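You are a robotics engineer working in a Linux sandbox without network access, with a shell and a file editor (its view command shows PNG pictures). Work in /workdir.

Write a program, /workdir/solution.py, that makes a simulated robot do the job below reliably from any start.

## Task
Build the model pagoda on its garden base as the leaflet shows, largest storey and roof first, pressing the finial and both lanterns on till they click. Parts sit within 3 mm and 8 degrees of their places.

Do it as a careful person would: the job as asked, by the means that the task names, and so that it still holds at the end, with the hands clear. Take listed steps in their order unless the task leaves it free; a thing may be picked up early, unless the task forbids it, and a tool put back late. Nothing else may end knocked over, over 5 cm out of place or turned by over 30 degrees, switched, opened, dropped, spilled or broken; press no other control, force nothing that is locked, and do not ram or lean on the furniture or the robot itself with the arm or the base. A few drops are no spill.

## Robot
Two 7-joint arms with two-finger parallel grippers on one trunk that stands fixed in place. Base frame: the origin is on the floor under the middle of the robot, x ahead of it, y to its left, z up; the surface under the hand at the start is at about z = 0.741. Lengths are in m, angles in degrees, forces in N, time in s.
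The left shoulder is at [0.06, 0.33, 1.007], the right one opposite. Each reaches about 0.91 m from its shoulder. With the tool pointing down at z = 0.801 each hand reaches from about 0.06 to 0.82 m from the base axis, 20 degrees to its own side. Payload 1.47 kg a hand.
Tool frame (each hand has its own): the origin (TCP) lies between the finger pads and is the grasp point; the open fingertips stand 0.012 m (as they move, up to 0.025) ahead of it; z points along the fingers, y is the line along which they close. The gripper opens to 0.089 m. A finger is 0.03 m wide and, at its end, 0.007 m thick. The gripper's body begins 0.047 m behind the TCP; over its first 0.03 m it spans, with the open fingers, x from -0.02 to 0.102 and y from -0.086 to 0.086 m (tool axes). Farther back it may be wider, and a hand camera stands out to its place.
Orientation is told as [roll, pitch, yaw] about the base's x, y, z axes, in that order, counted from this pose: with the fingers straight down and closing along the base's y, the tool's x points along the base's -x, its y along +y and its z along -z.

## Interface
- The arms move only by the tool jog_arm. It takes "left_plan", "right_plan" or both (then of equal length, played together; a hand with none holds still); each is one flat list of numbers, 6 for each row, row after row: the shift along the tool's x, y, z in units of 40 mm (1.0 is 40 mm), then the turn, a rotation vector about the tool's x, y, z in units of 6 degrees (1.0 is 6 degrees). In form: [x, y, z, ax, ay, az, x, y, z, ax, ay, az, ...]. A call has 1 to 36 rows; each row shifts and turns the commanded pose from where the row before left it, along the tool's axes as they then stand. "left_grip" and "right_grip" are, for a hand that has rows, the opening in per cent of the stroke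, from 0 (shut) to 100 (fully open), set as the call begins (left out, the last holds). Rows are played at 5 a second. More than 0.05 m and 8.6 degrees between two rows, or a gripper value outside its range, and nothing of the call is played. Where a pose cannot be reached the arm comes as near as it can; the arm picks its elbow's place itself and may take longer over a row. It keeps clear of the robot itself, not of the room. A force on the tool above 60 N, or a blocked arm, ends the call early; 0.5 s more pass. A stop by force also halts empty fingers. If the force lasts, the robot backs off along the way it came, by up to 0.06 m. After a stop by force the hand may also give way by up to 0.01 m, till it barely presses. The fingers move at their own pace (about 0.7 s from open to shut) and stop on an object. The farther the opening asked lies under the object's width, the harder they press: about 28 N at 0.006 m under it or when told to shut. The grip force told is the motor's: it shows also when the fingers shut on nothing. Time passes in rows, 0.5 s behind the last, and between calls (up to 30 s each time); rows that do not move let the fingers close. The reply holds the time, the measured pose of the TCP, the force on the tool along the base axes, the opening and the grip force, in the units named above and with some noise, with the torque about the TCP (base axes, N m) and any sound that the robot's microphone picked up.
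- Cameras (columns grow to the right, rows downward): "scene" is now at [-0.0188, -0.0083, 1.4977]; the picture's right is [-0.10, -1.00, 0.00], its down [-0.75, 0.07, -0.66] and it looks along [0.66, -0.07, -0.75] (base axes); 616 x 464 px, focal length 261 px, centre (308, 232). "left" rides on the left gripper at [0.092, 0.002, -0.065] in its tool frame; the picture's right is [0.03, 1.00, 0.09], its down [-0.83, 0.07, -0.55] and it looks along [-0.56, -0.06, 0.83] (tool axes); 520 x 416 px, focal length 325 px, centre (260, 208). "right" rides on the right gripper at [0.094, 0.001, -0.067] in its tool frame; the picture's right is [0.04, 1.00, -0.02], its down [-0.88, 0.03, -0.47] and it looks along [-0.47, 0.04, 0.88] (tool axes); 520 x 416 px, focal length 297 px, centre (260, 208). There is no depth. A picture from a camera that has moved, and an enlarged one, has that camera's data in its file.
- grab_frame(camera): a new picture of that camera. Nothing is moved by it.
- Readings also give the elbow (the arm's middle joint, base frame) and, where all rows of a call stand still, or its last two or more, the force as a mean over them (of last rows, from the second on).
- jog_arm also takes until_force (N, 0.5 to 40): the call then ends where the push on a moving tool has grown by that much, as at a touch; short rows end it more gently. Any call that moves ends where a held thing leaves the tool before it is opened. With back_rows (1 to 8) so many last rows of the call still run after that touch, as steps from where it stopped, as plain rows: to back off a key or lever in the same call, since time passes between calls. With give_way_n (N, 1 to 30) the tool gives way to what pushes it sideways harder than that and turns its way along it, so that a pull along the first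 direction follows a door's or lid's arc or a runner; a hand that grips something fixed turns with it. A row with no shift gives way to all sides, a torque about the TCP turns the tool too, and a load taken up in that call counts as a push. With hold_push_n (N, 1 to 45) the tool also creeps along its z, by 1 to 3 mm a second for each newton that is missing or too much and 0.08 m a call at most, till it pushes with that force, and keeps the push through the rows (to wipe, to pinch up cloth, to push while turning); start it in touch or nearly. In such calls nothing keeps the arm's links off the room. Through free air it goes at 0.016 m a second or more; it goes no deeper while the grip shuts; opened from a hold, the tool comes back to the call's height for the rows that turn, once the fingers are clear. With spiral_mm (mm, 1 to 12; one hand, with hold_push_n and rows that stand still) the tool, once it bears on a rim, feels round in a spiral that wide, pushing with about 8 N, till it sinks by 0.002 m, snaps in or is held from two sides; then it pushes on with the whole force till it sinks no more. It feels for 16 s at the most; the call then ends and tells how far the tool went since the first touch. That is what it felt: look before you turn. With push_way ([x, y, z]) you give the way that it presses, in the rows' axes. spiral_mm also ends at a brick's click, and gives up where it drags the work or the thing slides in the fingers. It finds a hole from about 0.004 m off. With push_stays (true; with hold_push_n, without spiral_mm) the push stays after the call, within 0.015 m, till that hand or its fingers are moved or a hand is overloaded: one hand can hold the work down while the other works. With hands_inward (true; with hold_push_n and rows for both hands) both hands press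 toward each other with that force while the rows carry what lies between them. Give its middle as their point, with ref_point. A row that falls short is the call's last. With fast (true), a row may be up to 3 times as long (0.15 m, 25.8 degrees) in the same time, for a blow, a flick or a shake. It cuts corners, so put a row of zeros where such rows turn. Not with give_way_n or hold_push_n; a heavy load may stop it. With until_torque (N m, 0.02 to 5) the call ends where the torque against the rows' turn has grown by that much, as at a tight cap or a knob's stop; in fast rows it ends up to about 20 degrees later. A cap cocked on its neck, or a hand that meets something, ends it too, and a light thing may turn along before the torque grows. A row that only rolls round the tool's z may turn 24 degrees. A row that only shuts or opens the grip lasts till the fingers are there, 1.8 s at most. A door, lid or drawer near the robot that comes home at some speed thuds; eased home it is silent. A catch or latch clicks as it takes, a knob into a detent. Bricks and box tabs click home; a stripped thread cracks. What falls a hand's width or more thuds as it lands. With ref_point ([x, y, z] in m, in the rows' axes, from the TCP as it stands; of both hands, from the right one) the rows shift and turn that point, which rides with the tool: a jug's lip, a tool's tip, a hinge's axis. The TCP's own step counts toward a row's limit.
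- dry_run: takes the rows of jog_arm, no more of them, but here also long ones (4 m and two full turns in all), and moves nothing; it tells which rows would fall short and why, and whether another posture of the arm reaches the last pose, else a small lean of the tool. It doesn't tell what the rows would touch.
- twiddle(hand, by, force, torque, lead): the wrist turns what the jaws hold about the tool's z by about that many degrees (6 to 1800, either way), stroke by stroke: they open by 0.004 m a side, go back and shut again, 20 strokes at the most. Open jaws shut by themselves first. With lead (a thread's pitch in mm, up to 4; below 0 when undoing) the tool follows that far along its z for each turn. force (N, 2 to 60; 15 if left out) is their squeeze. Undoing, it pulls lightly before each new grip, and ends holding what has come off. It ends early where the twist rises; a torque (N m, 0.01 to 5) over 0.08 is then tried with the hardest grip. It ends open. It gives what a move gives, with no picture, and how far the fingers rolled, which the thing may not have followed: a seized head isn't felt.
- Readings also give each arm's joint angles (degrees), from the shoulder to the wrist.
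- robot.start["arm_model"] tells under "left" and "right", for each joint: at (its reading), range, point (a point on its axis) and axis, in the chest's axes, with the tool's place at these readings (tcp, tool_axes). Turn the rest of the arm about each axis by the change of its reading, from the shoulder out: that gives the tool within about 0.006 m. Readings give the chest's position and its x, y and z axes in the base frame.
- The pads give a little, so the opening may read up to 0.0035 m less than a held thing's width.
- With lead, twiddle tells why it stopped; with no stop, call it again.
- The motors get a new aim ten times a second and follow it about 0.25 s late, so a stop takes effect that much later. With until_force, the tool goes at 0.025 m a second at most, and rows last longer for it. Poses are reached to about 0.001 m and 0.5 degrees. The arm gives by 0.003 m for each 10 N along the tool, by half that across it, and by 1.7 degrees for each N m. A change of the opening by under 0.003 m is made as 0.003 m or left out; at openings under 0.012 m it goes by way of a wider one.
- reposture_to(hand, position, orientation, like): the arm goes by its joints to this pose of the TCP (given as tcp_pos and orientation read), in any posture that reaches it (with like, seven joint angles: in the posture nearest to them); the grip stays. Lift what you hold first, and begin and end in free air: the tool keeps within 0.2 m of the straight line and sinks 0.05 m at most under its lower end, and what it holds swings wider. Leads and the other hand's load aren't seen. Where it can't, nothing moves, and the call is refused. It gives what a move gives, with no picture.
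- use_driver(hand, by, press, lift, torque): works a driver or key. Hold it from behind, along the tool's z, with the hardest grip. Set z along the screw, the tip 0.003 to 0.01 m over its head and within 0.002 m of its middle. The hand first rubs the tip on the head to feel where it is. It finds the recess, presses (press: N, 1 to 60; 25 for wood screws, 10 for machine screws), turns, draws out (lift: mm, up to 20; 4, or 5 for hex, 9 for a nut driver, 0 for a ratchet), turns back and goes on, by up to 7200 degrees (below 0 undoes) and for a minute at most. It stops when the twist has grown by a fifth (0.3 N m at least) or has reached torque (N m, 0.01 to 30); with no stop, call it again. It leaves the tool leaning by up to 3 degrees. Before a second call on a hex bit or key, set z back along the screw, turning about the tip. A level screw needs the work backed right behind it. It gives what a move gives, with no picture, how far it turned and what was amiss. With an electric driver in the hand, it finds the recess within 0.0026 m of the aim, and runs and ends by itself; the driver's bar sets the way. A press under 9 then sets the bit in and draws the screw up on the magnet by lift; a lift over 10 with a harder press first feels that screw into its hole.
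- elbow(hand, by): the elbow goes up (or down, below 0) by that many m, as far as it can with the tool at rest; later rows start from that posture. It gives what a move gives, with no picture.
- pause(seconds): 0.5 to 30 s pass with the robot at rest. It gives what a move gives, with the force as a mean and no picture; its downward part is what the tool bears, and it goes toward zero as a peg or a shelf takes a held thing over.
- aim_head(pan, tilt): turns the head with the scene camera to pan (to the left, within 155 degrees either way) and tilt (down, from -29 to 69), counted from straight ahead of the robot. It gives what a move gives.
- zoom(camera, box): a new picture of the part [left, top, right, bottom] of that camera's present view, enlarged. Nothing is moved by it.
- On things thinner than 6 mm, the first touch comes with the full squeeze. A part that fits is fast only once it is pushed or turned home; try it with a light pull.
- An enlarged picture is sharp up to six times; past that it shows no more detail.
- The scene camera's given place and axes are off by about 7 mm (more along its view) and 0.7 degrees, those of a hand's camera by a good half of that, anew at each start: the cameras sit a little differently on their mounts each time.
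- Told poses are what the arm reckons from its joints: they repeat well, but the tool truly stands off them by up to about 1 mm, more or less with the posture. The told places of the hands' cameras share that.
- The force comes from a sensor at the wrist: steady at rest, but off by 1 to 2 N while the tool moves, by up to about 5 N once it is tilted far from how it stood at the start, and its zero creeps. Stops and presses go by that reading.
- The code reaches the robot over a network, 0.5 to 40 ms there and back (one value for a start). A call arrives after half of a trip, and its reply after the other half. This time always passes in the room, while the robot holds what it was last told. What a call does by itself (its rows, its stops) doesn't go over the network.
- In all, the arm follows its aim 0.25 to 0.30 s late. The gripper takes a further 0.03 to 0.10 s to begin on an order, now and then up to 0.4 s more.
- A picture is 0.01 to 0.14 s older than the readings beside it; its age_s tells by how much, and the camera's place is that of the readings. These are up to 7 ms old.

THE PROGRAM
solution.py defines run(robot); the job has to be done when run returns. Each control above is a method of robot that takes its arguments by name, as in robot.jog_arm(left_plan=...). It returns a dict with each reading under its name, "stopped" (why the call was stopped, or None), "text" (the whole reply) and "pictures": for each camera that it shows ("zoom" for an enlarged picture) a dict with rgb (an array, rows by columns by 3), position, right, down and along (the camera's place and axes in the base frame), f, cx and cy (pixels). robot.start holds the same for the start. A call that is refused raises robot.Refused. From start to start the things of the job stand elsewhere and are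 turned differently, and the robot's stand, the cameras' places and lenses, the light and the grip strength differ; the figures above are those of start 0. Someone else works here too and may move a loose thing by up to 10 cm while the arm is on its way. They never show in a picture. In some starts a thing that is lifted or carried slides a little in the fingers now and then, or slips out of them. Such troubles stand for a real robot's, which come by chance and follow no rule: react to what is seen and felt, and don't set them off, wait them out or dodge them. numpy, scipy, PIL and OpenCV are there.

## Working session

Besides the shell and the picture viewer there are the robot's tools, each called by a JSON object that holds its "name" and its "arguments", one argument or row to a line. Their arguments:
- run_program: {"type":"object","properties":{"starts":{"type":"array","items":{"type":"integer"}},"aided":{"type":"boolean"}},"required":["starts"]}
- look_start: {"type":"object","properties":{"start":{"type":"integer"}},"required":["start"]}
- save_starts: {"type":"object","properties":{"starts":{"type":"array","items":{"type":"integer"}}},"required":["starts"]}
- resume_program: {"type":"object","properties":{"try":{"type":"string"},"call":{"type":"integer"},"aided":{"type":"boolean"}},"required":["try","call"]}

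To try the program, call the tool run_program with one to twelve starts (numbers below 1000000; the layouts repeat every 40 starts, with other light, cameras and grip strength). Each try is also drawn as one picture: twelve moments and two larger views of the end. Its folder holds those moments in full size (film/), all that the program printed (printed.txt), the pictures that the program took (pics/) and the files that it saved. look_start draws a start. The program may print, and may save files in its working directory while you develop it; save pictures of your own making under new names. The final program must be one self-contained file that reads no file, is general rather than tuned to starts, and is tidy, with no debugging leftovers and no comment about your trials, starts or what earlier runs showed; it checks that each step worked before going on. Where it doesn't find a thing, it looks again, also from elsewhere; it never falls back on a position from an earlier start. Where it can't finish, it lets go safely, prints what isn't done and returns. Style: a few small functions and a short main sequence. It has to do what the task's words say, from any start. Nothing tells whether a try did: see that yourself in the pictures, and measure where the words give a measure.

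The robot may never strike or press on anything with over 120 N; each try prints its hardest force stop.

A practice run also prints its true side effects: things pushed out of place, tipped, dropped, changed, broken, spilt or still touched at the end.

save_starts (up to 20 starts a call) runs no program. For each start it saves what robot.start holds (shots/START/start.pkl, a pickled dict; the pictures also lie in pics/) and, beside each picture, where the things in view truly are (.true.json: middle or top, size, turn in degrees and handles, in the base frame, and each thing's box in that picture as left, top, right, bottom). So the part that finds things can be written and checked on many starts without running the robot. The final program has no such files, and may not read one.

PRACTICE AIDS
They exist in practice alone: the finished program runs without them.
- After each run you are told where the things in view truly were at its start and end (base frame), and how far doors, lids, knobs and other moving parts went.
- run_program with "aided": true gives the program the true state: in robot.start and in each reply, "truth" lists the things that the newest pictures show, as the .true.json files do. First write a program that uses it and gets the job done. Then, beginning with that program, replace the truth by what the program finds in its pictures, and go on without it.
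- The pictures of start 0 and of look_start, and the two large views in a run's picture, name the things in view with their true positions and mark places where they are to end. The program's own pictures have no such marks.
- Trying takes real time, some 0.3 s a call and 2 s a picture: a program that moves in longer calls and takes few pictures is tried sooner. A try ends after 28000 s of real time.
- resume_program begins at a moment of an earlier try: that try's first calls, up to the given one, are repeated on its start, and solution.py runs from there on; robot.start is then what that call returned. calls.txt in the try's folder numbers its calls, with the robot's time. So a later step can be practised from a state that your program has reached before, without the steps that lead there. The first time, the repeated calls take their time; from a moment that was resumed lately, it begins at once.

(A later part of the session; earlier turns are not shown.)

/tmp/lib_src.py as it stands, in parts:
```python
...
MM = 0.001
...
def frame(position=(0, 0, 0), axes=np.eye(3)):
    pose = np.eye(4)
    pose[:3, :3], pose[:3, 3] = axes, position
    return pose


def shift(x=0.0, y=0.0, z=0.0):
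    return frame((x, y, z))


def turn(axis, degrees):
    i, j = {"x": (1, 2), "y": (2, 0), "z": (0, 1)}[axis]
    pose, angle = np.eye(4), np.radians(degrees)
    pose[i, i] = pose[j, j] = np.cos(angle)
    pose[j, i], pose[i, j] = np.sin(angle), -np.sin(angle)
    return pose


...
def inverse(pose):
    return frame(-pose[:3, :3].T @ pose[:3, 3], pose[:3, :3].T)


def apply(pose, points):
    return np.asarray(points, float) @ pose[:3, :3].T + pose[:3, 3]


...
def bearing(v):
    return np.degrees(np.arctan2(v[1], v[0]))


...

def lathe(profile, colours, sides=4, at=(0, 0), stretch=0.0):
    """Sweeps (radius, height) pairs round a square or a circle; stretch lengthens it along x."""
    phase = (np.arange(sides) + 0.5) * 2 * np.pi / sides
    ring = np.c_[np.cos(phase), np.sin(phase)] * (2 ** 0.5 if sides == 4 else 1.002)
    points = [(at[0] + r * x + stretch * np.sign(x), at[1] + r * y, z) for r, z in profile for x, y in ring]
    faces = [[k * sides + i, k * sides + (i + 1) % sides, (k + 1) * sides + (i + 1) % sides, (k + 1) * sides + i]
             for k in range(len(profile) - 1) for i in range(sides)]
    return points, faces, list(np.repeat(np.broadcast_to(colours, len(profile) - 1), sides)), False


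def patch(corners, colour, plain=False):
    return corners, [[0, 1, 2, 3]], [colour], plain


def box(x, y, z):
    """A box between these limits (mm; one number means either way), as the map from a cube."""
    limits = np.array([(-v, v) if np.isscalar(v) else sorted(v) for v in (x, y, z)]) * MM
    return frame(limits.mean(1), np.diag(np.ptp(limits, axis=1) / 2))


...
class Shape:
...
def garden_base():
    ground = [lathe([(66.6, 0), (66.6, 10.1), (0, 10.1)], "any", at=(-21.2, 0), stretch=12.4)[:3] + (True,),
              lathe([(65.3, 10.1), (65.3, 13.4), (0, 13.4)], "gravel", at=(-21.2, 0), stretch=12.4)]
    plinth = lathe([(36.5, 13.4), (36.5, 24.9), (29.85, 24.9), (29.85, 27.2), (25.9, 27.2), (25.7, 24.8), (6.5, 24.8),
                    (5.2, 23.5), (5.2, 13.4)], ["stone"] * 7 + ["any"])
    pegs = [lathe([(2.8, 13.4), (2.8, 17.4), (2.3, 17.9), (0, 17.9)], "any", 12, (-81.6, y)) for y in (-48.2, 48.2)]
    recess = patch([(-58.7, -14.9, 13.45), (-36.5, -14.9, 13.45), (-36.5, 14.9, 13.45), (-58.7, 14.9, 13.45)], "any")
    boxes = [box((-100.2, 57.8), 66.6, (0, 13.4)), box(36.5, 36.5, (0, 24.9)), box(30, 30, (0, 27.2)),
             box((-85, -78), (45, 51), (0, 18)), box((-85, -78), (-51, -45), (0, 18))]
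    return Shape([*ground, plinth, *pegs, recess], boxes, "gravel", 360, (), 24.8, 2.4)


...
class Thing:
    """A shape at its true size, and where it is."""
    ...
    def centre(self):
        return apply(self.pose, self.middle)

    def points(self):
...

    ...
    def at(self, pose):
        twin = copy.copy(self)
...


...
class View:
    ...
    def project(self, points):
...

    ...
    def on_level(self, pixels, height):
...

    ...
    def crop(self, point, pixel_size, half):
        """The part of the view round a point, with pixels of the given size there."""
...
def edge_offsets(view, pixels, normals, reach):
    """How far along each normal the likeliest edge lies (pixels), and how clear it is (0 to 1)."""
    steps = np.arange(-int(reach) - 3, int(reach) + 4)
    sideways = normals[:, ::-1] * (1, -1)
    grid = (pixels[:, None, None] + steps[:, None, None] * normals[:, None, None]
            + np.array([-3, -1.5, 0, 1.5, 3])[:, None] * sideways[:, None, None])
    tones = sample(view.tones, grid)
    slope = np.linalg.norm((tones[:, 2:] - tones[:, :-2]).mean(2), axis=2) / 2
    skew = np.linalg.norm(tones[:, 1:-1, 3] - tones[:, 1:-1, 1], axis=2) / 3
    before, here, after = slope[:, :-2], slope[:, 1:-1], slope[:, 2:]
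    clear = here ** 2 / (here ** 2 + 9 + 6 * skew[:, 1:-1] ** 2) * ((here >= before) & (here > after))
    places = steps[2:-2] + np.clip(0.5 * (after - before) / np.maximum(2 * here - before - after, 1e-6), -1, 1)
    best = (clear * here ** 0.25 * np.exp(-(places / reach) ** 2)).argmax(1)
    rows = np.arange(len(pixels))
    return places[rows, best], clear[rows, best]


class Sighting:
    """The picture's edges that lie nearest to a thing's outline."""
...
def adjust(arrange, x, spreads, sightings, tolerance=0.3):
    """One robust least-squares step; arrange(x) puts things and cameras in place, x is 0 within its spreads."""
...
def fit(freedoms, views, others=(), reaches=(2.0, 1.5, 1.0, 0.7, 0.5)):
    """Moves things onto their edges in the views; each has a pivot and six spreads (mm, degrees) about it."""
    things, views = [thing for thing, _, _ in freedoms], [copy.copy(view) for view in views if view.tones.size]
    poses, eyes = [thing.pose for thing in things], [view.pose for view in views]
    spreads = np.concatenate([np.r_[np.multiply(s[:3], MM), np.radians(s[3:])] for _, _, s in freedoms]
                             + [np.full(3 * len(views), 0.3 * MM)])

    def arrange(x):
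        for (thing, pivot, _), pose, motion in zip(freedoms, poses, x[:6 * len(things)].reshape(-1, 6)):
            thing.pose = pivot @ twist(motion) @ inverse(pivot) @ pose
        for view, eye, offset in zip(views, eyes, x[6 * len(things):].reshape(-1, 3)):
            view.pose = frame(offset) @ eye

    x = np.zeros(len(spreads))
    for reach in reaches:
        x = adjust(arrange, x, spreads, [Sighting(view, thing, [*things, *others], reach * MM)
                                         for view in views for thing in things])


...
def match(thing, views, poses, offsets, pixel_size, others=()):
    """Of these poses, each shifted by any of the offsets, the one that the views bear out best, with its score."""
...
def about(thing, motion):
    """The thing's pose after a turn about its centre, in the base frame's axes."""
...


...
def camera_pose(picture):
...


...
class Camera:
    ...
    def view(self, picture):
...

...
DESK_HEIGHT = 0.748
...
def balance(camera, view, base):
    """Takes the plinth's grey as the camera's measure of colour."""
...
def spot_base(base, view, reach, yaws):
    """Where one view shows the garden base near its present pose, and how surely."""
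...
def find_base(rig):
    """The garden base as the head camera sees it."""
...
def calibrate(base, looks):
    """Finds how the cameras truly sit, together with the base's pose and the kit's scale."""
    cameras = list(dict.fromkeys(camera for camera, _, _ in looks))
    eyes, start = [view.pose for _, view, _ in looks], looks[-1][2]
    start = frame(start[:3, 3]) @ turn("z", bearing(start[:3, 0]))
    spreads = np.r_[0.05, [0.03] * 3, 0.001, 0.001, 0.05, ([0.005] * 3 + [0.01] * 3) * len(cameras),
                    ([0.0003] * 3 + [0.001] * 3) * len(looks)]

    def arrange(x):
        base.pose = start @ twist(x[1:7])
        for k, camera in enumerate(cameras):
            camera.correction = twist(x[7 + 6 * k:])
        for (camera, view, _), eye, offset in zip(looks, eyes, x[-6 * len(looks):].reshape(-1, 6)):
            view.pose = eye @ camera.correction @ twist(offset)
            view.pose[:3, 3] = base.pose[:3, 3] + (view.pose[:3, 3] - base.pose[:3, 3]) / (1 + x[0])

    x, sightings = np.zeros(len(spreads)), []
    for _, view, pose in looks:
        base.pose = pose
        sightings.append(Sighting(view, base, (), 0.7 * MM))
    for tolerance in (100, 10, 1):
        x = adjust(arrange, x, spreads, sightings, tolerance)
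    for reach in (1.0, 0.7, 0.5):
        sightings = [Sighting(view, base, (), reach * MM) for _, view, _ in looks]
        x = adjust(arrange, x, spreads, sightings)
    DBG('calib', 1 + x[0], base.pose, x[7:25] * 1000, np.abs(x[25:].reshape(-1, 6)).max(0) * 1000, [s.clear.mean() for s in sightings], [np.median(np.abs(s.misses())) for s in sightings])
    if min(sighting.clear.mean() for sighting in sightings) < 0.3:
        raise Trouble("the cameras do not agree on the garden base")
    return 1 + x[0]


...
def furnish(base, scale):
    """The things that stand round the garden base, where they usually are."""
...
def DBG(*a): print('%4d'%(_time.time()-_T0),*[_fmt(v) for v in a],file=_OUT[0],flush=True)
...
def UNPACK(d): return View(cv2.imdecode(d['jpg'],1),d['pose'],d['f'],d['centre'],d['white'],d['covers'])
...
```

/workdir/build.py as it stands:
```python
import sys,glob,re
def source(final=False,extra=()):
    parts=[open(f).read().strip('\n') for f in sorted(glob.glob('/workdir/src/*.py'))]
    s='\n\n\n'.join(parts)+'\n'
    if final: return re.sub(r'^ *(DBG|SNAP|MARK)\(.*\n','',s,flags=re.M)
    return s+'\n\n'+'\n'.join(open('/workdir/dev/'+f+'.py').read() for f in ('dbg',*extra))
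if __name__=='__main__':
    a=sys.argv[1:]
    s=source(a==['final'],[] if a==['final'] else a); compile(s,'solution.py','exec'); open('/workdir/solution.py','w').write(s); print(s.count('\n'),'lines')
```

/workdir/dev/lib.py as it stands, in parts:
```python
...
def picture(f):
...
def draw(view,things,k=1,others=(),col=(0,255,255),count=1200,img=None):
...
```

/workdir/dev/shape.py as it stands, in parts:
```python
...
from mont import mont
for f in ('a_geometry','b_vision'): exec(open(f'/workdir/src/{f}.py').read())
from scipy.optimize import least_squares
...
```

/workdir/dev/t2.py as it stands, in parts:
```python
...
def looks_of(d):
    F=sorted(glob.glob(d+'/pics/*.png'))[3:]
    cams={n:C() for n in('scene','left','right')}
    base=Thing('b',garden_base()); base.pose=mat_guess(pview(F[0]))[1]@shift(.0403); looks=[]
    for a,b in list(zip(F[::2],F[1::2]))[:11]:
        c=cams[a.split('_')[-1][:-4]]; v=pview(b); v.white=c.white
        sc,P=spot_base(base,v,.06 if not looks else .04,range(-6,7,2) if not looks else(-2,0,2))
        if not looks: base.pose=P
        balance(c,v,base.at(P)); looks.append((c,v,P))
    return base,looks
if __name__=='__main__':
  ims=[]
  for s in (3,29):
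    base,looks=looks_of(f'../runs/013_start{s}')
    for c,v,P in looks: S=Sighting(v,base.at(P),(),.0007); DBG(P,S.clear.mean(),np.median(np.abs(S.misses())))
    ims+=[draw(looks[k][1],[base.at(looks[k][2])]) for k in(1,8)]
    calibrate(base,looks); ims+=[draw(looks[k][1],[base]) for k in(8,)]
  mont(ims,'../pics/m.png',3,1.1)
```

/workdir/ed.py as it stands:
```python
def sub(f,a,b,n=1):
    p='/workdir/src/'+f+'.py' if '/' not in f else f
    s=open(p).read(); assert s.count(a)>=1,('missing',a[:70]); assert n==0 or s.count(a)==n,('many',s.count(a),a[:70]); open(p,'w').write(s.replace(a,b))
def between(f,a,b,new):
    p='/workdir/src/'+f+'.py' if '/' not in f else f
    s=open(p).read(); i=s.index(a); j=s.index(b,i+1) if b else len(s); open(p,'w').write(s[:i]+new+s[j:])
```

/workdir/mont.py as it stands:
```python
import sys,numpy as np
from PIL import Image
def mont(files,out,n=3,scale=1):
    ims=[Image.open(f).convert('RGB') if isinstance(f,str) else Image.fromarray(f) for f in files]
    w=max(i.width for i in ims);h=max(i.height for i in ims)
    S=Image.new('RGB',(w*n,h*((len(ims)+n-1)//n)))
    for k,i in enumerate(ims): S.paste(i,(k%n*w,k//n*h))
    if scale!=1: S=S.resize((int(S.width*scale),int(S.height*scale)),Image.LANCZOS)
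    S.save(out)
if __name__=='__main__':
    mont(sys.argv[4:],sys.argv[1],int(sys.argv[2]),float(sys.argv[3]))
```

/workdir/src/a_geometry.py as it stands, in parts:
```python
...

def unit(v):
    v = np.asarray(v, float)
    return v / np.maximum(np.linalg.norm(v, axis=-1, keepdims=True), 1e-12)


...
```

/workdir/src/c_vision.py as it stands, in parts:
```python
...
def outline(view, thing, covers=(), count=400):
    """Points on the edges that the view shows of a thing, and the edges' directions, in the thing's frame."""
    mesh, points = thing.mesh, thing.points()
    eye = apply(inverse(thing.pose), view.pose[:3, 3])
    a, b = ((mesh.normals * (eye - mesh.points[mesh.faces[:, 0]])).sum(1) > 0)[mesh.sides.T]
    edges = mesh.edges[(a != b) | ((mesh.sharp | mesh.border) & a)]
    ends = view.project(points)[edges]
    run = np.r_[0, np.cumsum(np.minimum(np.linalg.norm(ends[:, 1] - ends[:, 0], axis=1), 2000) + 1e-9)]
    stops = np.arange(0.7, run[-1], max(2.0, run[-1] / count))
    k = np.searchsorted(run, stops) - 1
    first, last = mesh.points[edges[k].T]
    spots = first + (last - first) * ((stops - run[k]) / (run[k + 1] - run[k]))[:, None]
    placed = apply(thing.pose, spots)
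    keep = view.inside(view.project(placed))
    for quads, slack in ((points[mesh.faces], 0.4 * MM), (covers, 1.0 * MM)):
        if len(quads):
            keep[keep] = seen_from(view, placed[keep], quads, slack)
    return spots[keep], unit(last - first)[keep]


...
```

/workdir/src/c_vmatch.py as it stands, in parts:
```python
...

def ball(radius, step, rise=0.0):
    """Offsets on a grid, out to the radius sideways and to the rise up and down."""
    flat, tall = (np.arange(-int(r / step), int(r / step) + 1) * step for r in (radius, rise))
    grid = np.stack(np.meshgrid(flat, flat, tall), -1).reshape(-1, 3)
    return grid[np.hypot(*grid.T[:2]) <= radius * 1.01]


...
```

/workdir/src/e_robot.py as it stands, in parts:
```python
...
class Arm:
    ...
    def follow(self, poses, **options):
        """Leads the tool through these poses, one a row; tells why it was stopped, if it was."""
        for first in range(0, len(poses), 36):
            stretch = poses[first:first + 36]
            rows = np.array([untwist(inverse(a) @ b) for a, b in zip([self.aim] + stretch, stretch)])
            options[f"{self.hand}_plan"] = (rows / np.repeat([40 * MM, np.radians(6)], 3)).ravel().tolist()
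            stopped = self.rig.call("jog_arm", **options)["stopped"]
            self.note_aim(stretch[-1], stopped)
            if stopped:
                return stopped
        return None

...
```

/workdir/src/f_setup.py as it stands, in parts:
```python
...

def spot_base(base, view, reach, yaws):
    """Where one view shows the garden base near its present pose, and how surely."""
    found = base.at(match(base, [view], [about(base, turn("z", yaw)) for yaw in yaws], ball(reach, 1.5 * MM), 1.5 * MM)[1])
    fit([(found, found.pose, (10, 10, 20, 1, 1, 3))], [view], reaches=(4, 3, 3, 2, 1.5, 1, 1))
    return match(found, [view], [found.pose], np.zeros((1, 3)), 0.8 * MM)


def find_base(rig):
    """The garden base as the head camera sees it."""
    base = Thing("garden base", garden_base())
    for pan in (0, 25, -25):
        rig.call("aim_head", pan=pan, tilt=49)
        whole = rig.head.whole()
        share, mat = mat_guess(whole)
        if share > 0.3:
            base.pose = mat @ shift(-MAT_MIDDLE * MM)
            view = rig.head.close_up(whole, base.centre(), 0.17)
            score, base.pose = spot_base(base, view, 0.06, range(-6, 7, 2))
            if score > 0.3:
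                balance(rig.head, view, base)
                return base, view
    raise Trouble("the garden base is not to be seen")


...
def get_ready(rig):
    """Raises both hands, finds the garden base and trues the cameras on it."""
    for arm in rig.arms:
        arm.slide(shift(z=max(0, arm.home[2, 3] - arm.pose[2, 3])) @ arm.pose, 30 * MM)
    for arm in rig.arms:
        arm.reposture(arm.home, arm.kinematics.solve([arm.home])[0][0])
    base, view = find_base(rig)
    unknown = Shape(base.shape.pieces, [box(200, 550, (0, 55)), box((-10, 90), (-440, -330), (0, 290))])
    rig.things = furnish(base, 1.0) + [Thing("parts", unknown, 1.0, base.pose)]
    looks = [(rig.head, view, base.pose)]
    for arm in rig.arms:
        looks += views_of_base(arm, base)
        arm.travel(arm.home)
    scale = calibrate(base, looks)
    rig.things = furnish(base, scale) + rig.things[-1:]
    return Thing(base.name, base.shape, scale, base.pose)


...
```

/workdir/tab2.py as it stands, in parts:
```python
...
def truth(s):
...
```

View /workdir/pics/m.png

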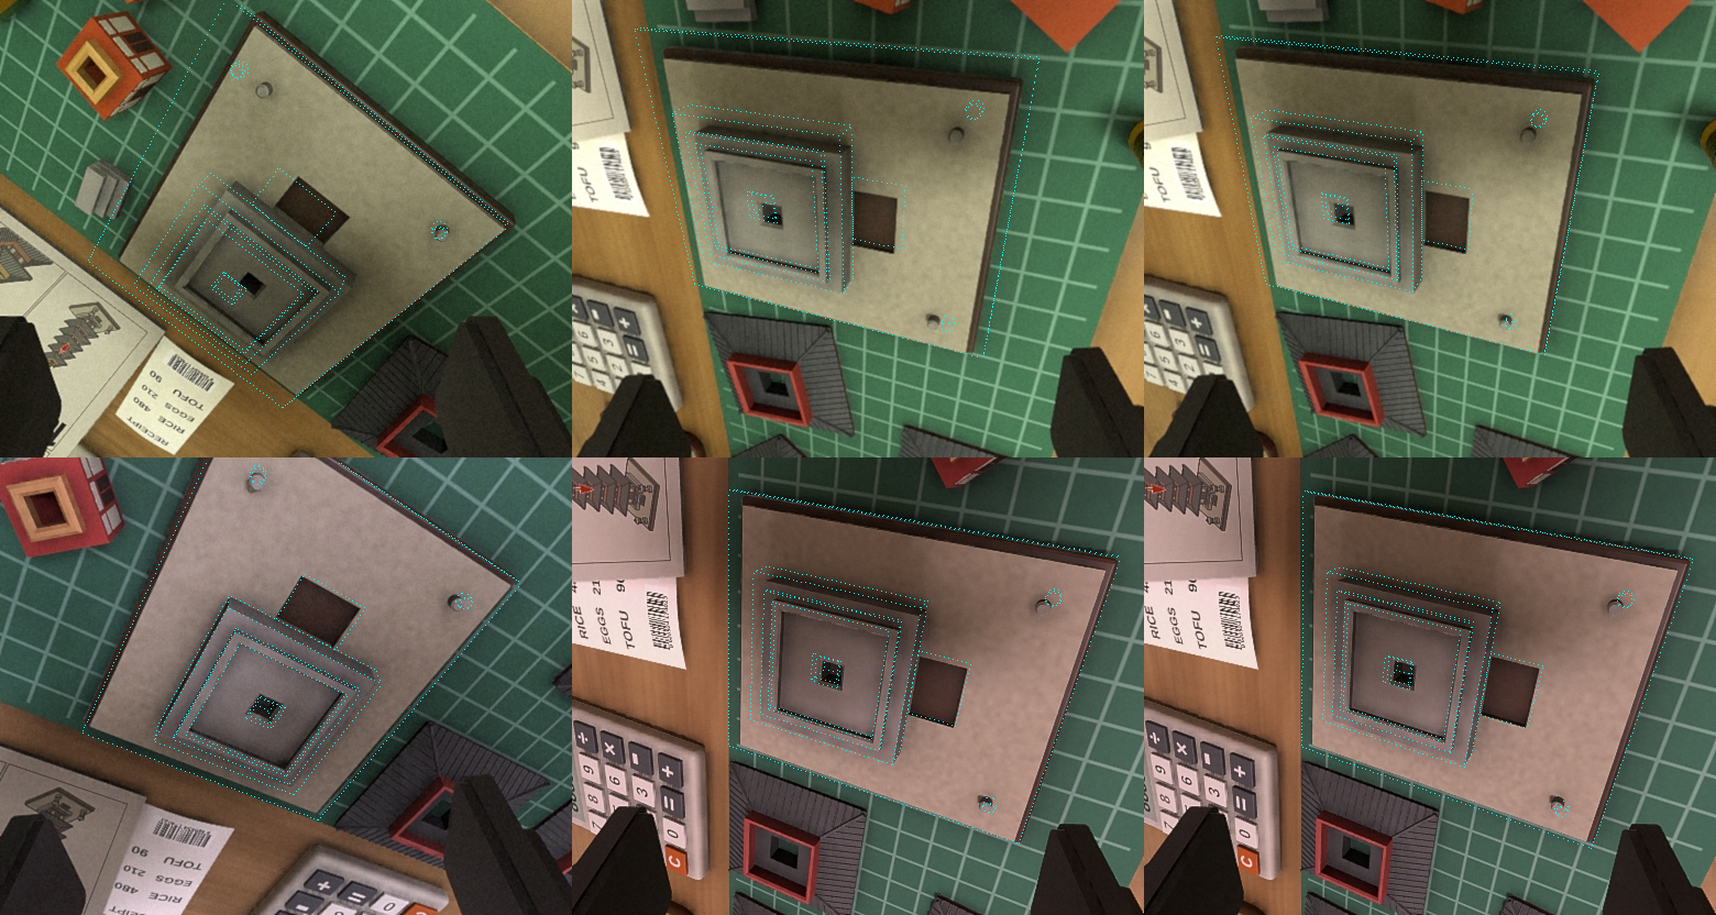

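```bash
cd /workdir && python3 - <<'E'
from ed import *
between('f_setup','def spot_base','def find_base','''def spot_base(base, view, reach, yaws):
    """Where one view shows the garden base near its present pose, and how surely."""
    sight, results = base.centre() - view.pose[:3, 3], []
    for farther in np.arange(-0.12, 0.13, 0.02):
        poses = [frame(sight * farther) @ about(base, turn("z", yaw)) for yaw in yaws]
        results.append(match(base, [view], poses, ball(reach, 1.5 * MM), 1.5 * MM))
    best = []
    for _, pose in sorted(results, key=first)[-3:]:
        found = base.at(pose)
        fit([(found, pose, (10, 10, 10, 0.5, 0.5, 3))], [view], reaches=(3, 2, 2, 1.5, 1, 1))
        best.append((certainty(found, [view], 0.6 * MM), found.pose))
    return max(best, key=first)


''')
sub('f_setup','''            score, base.pose = spot_base(base, view, 0.06, range(-6, 7, 2))
            if score > 0.3:
                balance(rig.head, view, base)
                return base, view''','''            score, pose = spot_base(base, view, 0.06, range(-6, 7, 2))
            if score > 0.25:
                balance(rig.head, view, base.at(pose))
                base.pose = frame(view.on_level(view.project(pose[:3, 3]), DESK_HEIGHT)) @ turn("z", bearing(pose[:3, 0]))
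                return base, (rig.head, view, pose)''')
sub('f_setup',"    base, view = find_base(rig)","    base, *looks = find_base(rig)")
sub('f_setup',"    looks = [(rig.head, view, base.pose)]\n","")
sub('c_vmatch','def ball(','''def certainty(thing, views, pixel_size, others=()):
    return match(thing, views, [thing.pose], np.zeros((1, 3)), pixel_size, others)[0]


def ball(''')
sub('a_geometry','def unit(v):','''def first(items):
    return items[0]


def unit(v):''')
sub('c_vision','''    first, last = mesh.points[edges[k].T]
    spots = first + (last - first) *''','''    begin, end = mesh.points[edges[k].T]
    spots = begin + (end - begin) *''')
sub('c_vision','unit(last - first)[keep]','unit(end - begin)[keep]')
sub('e_robot','''        for first in range(0, len(poses), 36):
            stretch = poses[first:first + 36]''','''        for k in range(0, len(poses), 36):
            stretch = poses[k:k + 36]''')
E
cd dev; python3 - <<'E'
s=open('t2.py').read()
s=s.replace("if not looks: base.pose=P","base.pose=P if looks else frame(v.on_level(v.project(P[:3, 3]), DESK_HEIGHT)) @ turn('z', bearing(P[:3, 0]))")
s=s[:s.index("if __name__")]+'''if __name__=='__main__':
  for d in sorted(glob.glob('../runs/013_start*'))+['../runs/012_start7']:
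    base,looks=looks_of(d); print(d[-7:],end=''); scale=calibrate(base,looks)
    S=pickle.load(open(d+'/survey.pkl','rb')); F=[f for f in sorted(glob.glob(d+'/pics/*.png'))[25:] if 'zoom' not in f][:5]
    cam={'scene':looks[0][0],'left':looks[1][0],'right':looks[-1][0]}; A=sorted(glob.glob(d+'/pics/*.png'))
    if len(S['views'])==6: F=F[:1]+F
    for v,f in zip(S['views'],F):
        c=cam[f.split('_')[-1][:-4]]; v['pose']=camera_pose(picture(A[A.index(f)+1]))@c.correction; v['white']=c.white
    S.update(base=base.pose,scale=scale); pickle.dump(S,open('../data/s%s.pkl'%d.split('start')[1],'wb'))
'''
open('t2.py','w').write(s)
E
mkdir -p ../data; python3 t2.py | sed -E 's/\[[^]]*\]//'
```

```text
start10   7 calib 0.997 <691.1 -24.5 756.5 y2.4 t0.0>  [0.29 0.19 0.23 0.57 0.93 0.27] [0.86 0.88 0.85 0.84 0.89 0.86 0.88 0.86 0.83 0.87 0.87] [0.22 0.15 0.26 0.17 0.22 0.19 0.22 0.32 0.21 0.20 0.24]
start18  14 calib 1.033 <646.5 95.0 743.6 y4.4 t0.0>  [0.10 0.17 0.14 0.53 0.29 0.19] [0.85 0.89 0.87 0.90 0.88 0.88 0.88 0.85 0.88 0.89 0.89] [0.26 0.22 0.23 0.16 0.20 0.16 0.20 0.13 0.17 0.16 0.25]
_start2  21 calib 1.026 <686.3 100.8 748.3 y6.0 t0.0>  [0.67 0.67 0.29 1.77 1.71 0.30] [0.86 0.87 0.87 0.86 0.86 0.87 0.86 0.88 0.86 0.89 0.89] [0.14 0.23 0.35 0.17 0.21 0.30 0.32 0.27 0.24 0.30 0.18]
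start23  28 calib 1.003 <687.9 39.4 756.9 y6.3 t0.0>  [0.20 0.24 0.08 0.72 0.52 0.11] [0.86 0.89 0.85 0.85 0.89 0.77 0.86 0.88 0.87 0.87 0.81] [0.19 0.16 0.20 0.20 0.17 0.98 0.20 0.20 0.19 0.17 0.32]
start29  34 calib 1.007 <628.7 86.4 739.3 y1.1 t0.0>  [0.26 0.17 0.13 0.50 0.73 0.27] [0.86 0.86 0.85 0.83 0.86 0.87 0.89 0.88 0.86 0.88 0.88] [0.19 0.19 0.39 0.15 0.19 0.26 0.14 0.14 0.21 0.21 0.16]
_start3  41 calib 1.036 <615.3 132.4 755.4 y6.0 t0.0>  [0.40 0.38 0.22 1.28 1.26 0.13] [0.84 0.85 0.86 0.84 0.87 0.86 0.88 0.78 0.86 0.87 0.85] [0.29 0.26 0.29 0.15 0.21 0.23 0.33 0.76 0.20 0.26 0.25]
start31  48 calib 1.026 <672.6 -3.0 741.5 y6.9 t0.0>  [0.29 0.26 0.16 0.74 0.94 0.25] [0.87 0.86 0.83 0.83 0.83 0.86 0.90 0.89 0.88 0.87 0.89] [0.17 0.24 0.53 0.86 0.29 0.34 0.13 0.19 0.15 0.18 0.18]
start36  55 calib 1.003 <678.0 -0.3 753.6 y2.3 t0.0>  [0.55 0.51 0.19 1.44 1.38 0.22] [0.86 0.73 0.84 0.84 0.87 0.88 0.86 0.84 0.88 0.87 0.83] [0.21 0.86 0.55 0.14 0.22 0.24 0.19 0.21 0.16 0.17 0.30]
start38  62 calib 0.986 <603.7 3.7 746.7 y3.7 t0.1>  [0.13 0.13 0.17 0.43 0.39 0.33] [0.85 0.88 0.87 0.82 0.88 0.87 0.89 0.85 0.86 0.88 0.84] [0.18 0.21 0.17 0.23 0.20 0.21 0.19 0.15 0.24 0.14 0.17]
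_start9  69 calib 0.998 <602.0 -81.1 756.6 y-1.4 t0.0>  [0.45 0.35 0.29 0.80 1.06 0.20] [0.88 0.86 0.86 0.81 0.87 0.86 0.88 0.83 0.84 0.88 0.88] [0.23 0.21 0.13 0.44 0.30 0.21 0.18 0.30 0.19 0.33 0.29]
_start7  76 calib 0.969 <640.2 -38.1 750.4 y-4.4 t0.0>  [0.72 0.33 0.35 0.86 1.85 0.29] [0.85 0.87 0.85 0.85 0.86 0.87 0.85 0.88 0.89 0.86 0.83] [0.19 0.19 0.18 0.38 0.19 0.32 0.16 0.16 0.17 0.15 0.29]
```

```bash
cd /workdir/dev && cat > t3.py <<'E'
from t2 import *
ims=[]
for s,ks in ((23,(5,)),(36,(1,2)),(31,(3,)),(2,(1,2))):
    base,looks=looks_of(f'../runs/013_start{s}'); calibrate(base,looks)
    for k in ks: v=looks[k][1].crop(apply(base.pose,(-.02,0,.02)),.0003,280); ims.append(draw(v,[base],count=700))
mont(ims,'../pics/m.png',3,1)
E
python3 t3.py >/dev/null
```

```text
(no output)
```

View /workdir/pics/m.png

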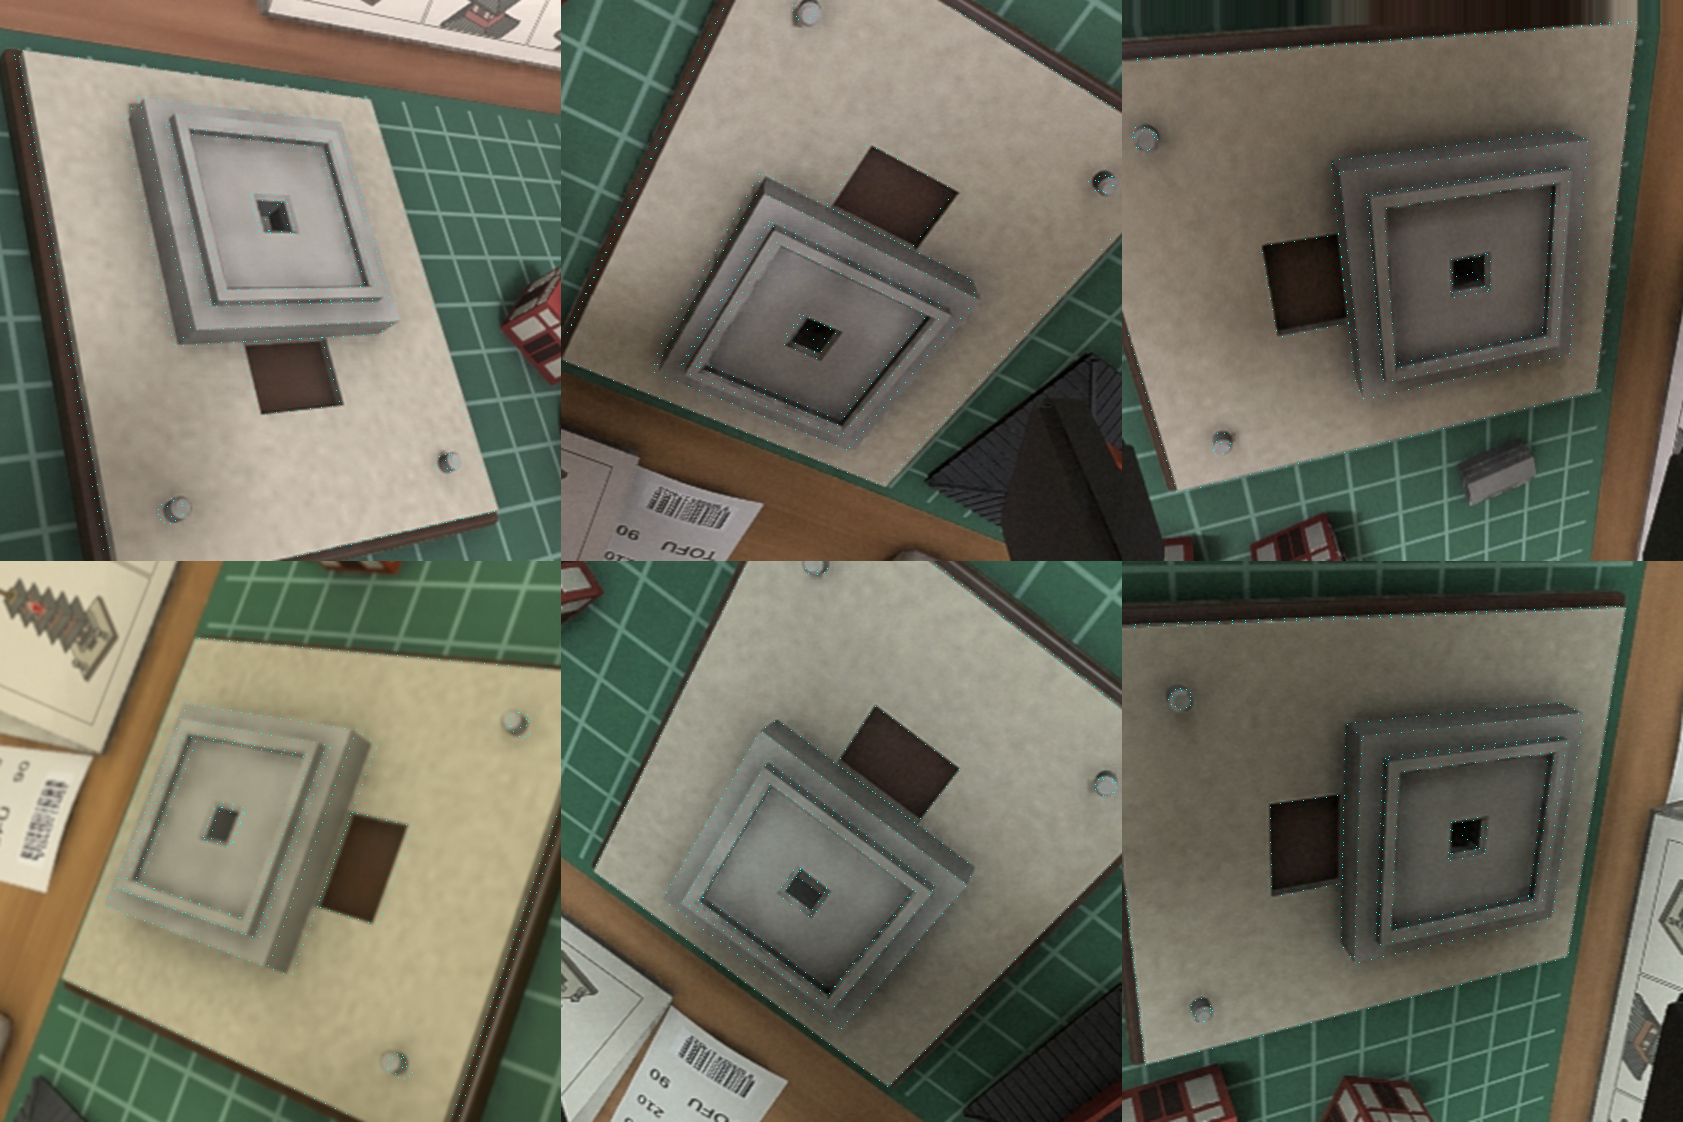

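```bash
cd /workdir && python3 - <<'E'
from ed import *
sub('b_shapes','lathe([(65.3, 10.1), (65.3, 13.4), (0, 13.4)], "gravel"','lathe([(65.3, 13.4), (0, 13.4)], "gravel"')
sub('c_vision','here ** 0.25','here ** 0.6')
sub('c_vision','np.full(3 * len(views), 0.3 * MM)','np.full(3 * len(views), 0.5 * MM)')
sub('f_setup','([0.0003] * 3 + [0.001] * 3)','([0.0005] * 3 + [0.001] * 3)')
sub('f_setup','for reach in (1.0, 0.7, 0.5):','for reach in (2.0, 1.5, 1.0, 0.7, 0.5):')
sub('b_shapes','''    ground = [lathe([(66.6, 0), (66.6, 10.1), (0, 10.1)], "any", at=(-21.2, 0), stretch=12.4)[:3] + (True,),
              lathe([(65.3, 13.4), (0, 13.4)], "gravel", at=(-21.2, 0), stretch=12.4)]
''','''    ground = patch([(-98.9, -65.3, 13.4), (56.5, -65.3, 13.4), (56.5, 65.3, 13.4), (-98.9, 65.3, 13.4)], "gravel")
''')
sub('b_shapes','[*ground, plinth','[ground, plinth')
between('a_geometry','def lathe','    faces = [[k','''def lathe(profile, colours, sides=4, at=(0, 0)):
    """Sweeps (radius, height) pairs round a square or a circle."""
    phase = (np.arange(sides) + 0.5) * 2 * np.pi / sides
    ring = np.c_[np.cos(phase), np.sin(phase)] * (2 ** 0.5 if sides == 4 else 1.002)
    points = [(at[0] + r * x, at[1] + r * y, z) for r, z in profile for x, y in ring]
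''')
E
cd dev; python3 t2.py | sed -E 's/\[[^]]*\]//; s/\] \[[^]]*\]/]/'; cat > t4.py <<'E'
from lib import *
def load(s):
    S=pickle.load(open(f'/workdir/data/s{s}.pkl','rb')); S['views']=[UNPACK(v) for v in S['views']]; return S
if __name__=='__main__':
  ims=[]
  for s in (3,7):
    S=load(s); base=Thing('b',garden_base(),S['scale'],S['base']); T=furnish(base,S['scale'])[1:]+[base]
    ims+=[draw(v,T,.6) for v in S['views'][-3:]]
  mont(ims,'../pics/m.png',3,1)
E
python3 t4.py
```

```text
start10   7 calib 0.998 <691.1 -24.5 756.6 y2.4 t0.0>  [0.42 0.27 0.33 0.24 0.58 0.19] [0.20 0.16 0.28 0.18 0.18 0.17 0.20 0.23 0.22 0.19 0.19]
start18  14 calib 1.034 <646.5 95.0 743.6 y4.4 t0.0>  [0.19 0.29 0.28 0.37 0.15 0.15] [0.22 0.23 0.22 0.18 0.18 0.14 0.24 0.16 0.14 0.14 0.29]
_start2  21 calib 1.025 <686.3 100.9 748.3 y6.1 t0.0>  [0.96 1.00 0.53 0.96 0.94 0.30] [0.13 0.16 0.23 0.13 0.15 0.24 0.25 0.19 0.17 0.21 0.15]
start23  28 calib 1.001 <687.7 39.2 757.2 y6.3 t0.0>  [0.35 0.36 0.22 0.44 0.31 0.12] [0.16 0.15 0.18 0.19 0.16 0.14 0.20 0.17 0.19 0.16 0.21]
start29  35 calib 1.006 <628.7 86.5 739.2 y1.1 t0.0>  [0.35 0.26 0.17 0.31 0.41 0.27] [0.21 0.18 0.46 0.14 0.16 0.20 0.15 0.15 0.19 0.18 0.13]
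_start3  42 calib 1.037 <615.2 132.4 755.9 y5.9 t0.0>  [0.34 0.44 0.32 0.54 0.36 0.16] [0.23 0.21 0.24 0.14 0.18 0.20 0.29 0.19 0.17 0.21 0.19]
start31  49 calib 1.024 <672.5 -2.9 741.9 y6.9 t0.0>  [0.33 0.30 0.21 0.38 0.40 0.22] [0.18 0.21 0.65 0.22 0.18 0.32 0.13 0.21 0.15 0.15 0.15]
start36  56 calib 1.002 <678.1 -0.1 753.6 y2.3 t0.0>  [0.70 0.85 0.45 0.93 0.60 0.22] [0.18 0.20 0.47 0.17 0.17 0.24 0.15 0.17 0.16 0.16 0.29]
start38  63 calib 0.986 <603.7 3.7 746.7 y3.7 t0.1>  [0.17 0.20 0.21 0.31 0.24 0.33] [0.17 0.21 0.17 0.24 0.21 0.17 0.20 0.15 0.18 0.13 0.12]
_start9  71 calib 0.996 <602.0 -81.1 756.7 y-1.4 t0.0>  [0.60 0.45 0.47 0.43 0.50 0.22] [0.26 0.20 0.13 0.47 0.24 0.17 0.17 0.20 0.18 0.30 0.18]
_start7  78 calib 0.968 <640.2 -38.1 750.4 y-4.5 t0.0>  [1.02 0.47 0.53 0.45 1.05 0.32] [0.17 0.21 0.15 0.23 0.18 0.22 0.20 0.14 0.17 0.13 0.19]
```

View /workdir/pics/m.png

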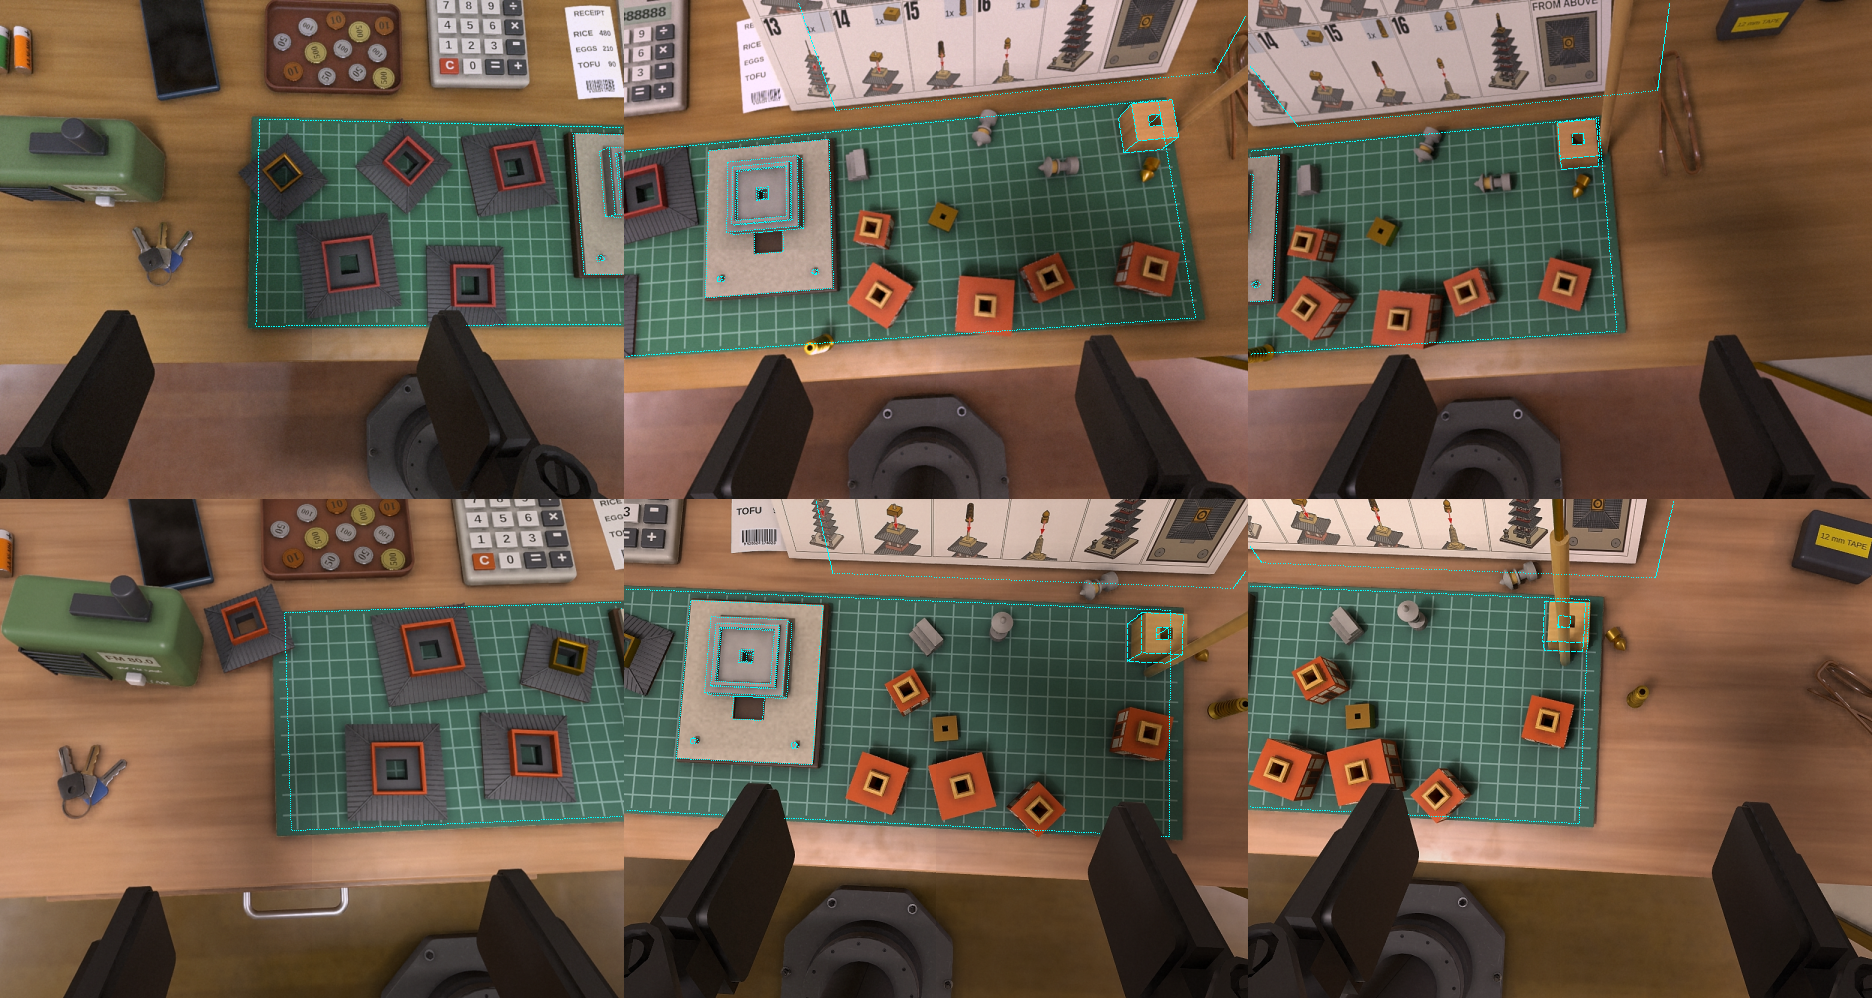

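```bash
cd /workdir/dev && cat > t5.py <<'E'
from t4 import *
from tab2 import truth
def pfit(make,x0,sig,views,reaches):
    x=np.array(x0,float); sig=np.array(sig,float)
    for r in reaches:
        t=make(x); S=[Sighting(v,t,(),r*MM) for v in views]
        P=t.mesh.points; A=np.linalg.pinv(np.c_[P,np.ones(len(P))])
        W=[np.c_[s.points,np.ones(len(s.points))]@A for s in S]
        def arrange(d):
            u=make(x+d)
            for s,w in zip(S,W): s.thing=u; s.points=w@u.mesh.points
        x=x+adjust(arrange,np.zeros(len(x)),sig,S)
    return x,make(x)
ims=[]
for s in (7,38,9,10,23,36,29,31,2,18,3):
    S=load(s); B=S['base']; k=S['scale']; V=S['views']
    def mat(x): return Thing('m',Shape([patch([(x[0],x[2],0),(x[1],x[2],0),(x[1],x[3],0),(x[0],x[3],0)],'green')],[box(1,1,1)]),1,B)
    x,m=pfit(mat,[-152*k-1,71.4*k+1,-405*k-10,405*k+10],[5]*4,V[-4:],(5,4,3,2,1))
    def lf(x): return Thing('l',Shape([patch(apply(turn('y',x[5]),[(0,x[3],0),(0,-x[3],0),(0,-x[3],x[4]),(0,x[3],x[4])]),'gravel')],[box(1,1,1)]),1,B@shift(x[0]*MM,x[1]*MM,-.007)@turn('z',x[2]))
    y=[115,-240,0,205,290,28]; l=lf(y); sc,P=match(l,V[-5:-4]+V[-2:],[l.pose@turn('z',a) for a in range(-6,7,2)],ball(.07,.003),.003); Q=inverse(B)@P; y[:3]=Q[0,3]*1e3,Q[1,3]*1e3,bearing(Q[:3,0])
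    y,l=pfit(lf,y,[10,10,2,10,10,2],V[-5:-4]+V[-2:],(16,12,8,5,3,2,1))
    h=furnish(Thing('b',garden_base(),k,B),k)[3]; fit([(h,h.pose,(3,3,1,.1,.1,2))],V[-2:],reaches=(4,3,2,1,1))
    p=[t for t in truth(s) if 'pillar' in t['name']][0]
    DBG(s,k,x,y,sc,(inverse(B)@h.pose)[:3,3]/k*1e3,apply(inverse(h.pose),p['centre'])*1e3,p['size'][2]/k*1e3)
    if s in(3,9,31): ims.append(draw(V[1],[m,l,h]))
mont(ims,'../pics/m.png',3,1)
E
python3 t5.py
```

```text
   0 7 0.968 [-150.02 72.78 -398.27 403.75] [110.78 -309.83 -0.02 212.00 290.00 26.78] 0.164 [36.42 -388.33 1.72] [-25.26 1.54 126.74] 265.499
   0 38 0.986 [-152.70 73.24 -410.08 409.00] [77.43 -220.86 0.02 202.05 290.52 29.44] 0.483 [36.38 -387.72 0.93] [0.04 0.19 129.13] 263.788
   0 9 0.996 [-154.58 73.61 -415.30 414.60] [77.54 -221.59 -0.07 203.43 285.65 22.81] 0.526 [35.86 -388.67 0.37] [1.73 -0.02 130.85] 265.048
   0 10 0.998 [-154.80 73.57 -416.68 414.15] [77.53 -283.90 -0.00 199.14 284.40 27.44] 0.525 [35.86 -388.12 0.44] [0.04 0.07 132.04] 263.448
   1 23 1.001 [-154.48 74.17 -418.33 418.57] [78.07 -244.54 -0.06 197.57 289.53 28.22] 0.467 [36.44 -385.00 0.72] [1.38 -2.26 130.15] 261.676
   1 36 1.002 [-157.35 72.62 -414.96 414.61] [75.88 -221.07 0.00 202.29 285.79 31.98] 0.544 [34.13 -387.79 2.02] [-13.07 -29.42 132.38] 266.384
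   1 29 1.006 [-156.93 73.69 -414.49 419.22] [80.27 -222.80 -0.03 201.39 287.49 26.94] 0.501 [37.07 -389.89 0.36] [2.46 1.01 132.26] 265.283
   2 31 1.024 [-159.28 76.33 -424.31 424.21] [79.55 -220.48 -0.05 203.21 288.17 27.16] 0.493 [35.69 -387.81 0.08] [0.20 -0.33 134.80] 263.609
   2 2 1.025 [-157.48 74.86 -427.24 426.37] [81.79 -222.04 -0.14 202.15 285.40 28.38] 0.522 [37.63 -388.57 0.78] [-0.82 0.28 134.95] 264.266
   2 18 1.034 [-159.95 76.96 -429.26 434.07] [80.83 -222.81 -0.04 201.60 289.40 23.61] 0.498 [36.76 -386.60 0.59] [1.09 30.79 135.97] 262.044
   2 3 1.037 [-159.83 76.95 -434.19 433.88] [80.58 -232.45 -0.02 204.12 289.52 30.12] 0.448 [36.20 -385.72 0.72] [-6.39 -26.01 135.30] 261.347
```

View /workdir/pics/m.png

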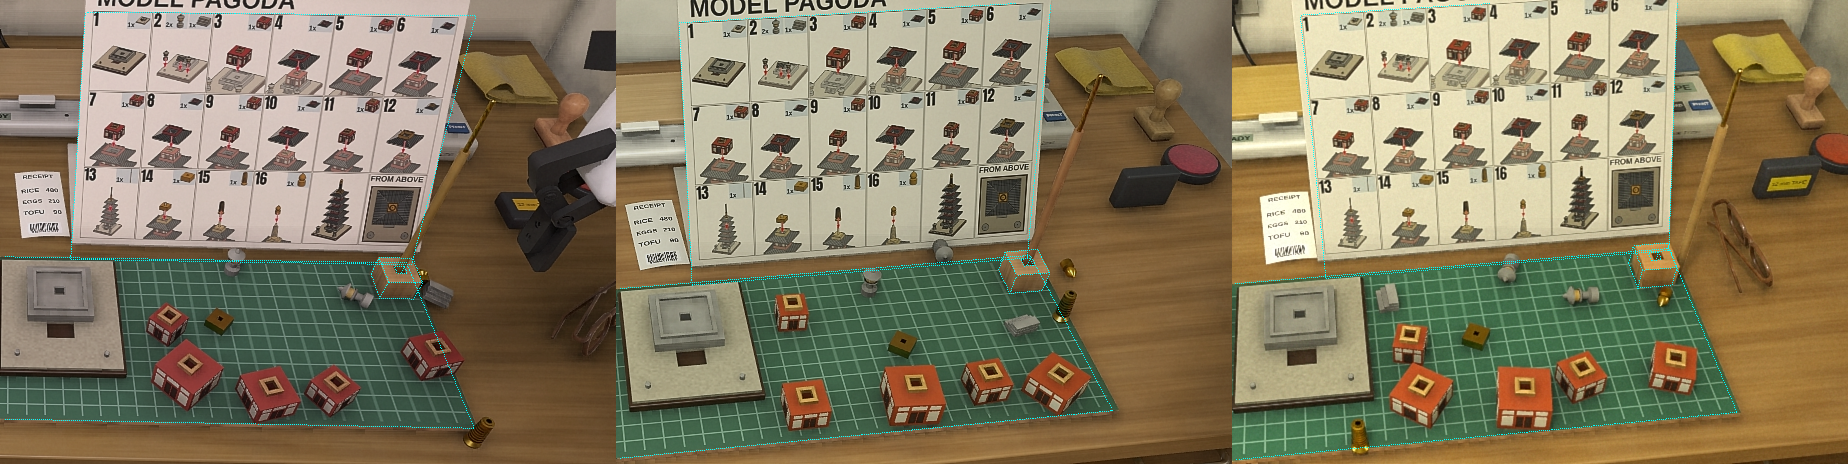

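```bash
cd /workdir/dev && python3 - <<'E'
s=open('t5.py').read()
s=s.replace("y[:3]=Q[0,3]*1e3,Q[1,3]*1e3,bearing(Q[:3,0])","y[:3]=109,(Q[1,3]*1e3 if s not in(7,23,3) else -222),0; y[3]=202")
s=s.replace("(16,12,8,5,3,2,1)","(10,10,8,8,5,3,2,1)").replace("DBG(s,k,x,y,sc,","DBG(s,k,y) or (").replace("in(3,9,31): ims.append(draw(V[1],[m,l,h]))","in(10,23,31): ims.append(draw(V[-2],[m,l,h])[:400,300:])")
open('t5.py','w').write(s.replace("m.png',3,1","m.png',3,.85"))
E
python3 t5.py
```

```text
   0 7 0.968 [110.81 -224.20 -0.03 203.74 290.00 27.23]
   0 38 0.986 [110.89 -223.34 0.06 203.92 290.00 24.94]
   0 9 0.996 [105.22 -228.79 1.17 200.23 290.00 31.19]
   1 10 0.998 [104.51 -283.30 3.18 201.52 287.24 25.99]
   1 23 1.001 [107.92 -226.30 0.51 200.51 280.63 27.54]
   1 36 1.002 [105.99 -223.02 0.06 203.37 290.00 29.16]
   1 29 1.006 [110.29 -223.62 0.06 203.38 290.00 26.25]
   2 31 1.024 [108.42 -223.33 0.07 204.04 292.05 25.89]
   2 2 1.025 [110.14 -223.72 0.01 203.76 277.08 25.79]
   2 18 1.034 [109.17 -223.86 0.07 202.91 290.29 18.28]
   3 3 1.037 [108.88 -223.85 0.07 203.36 290.00 25.00]
```

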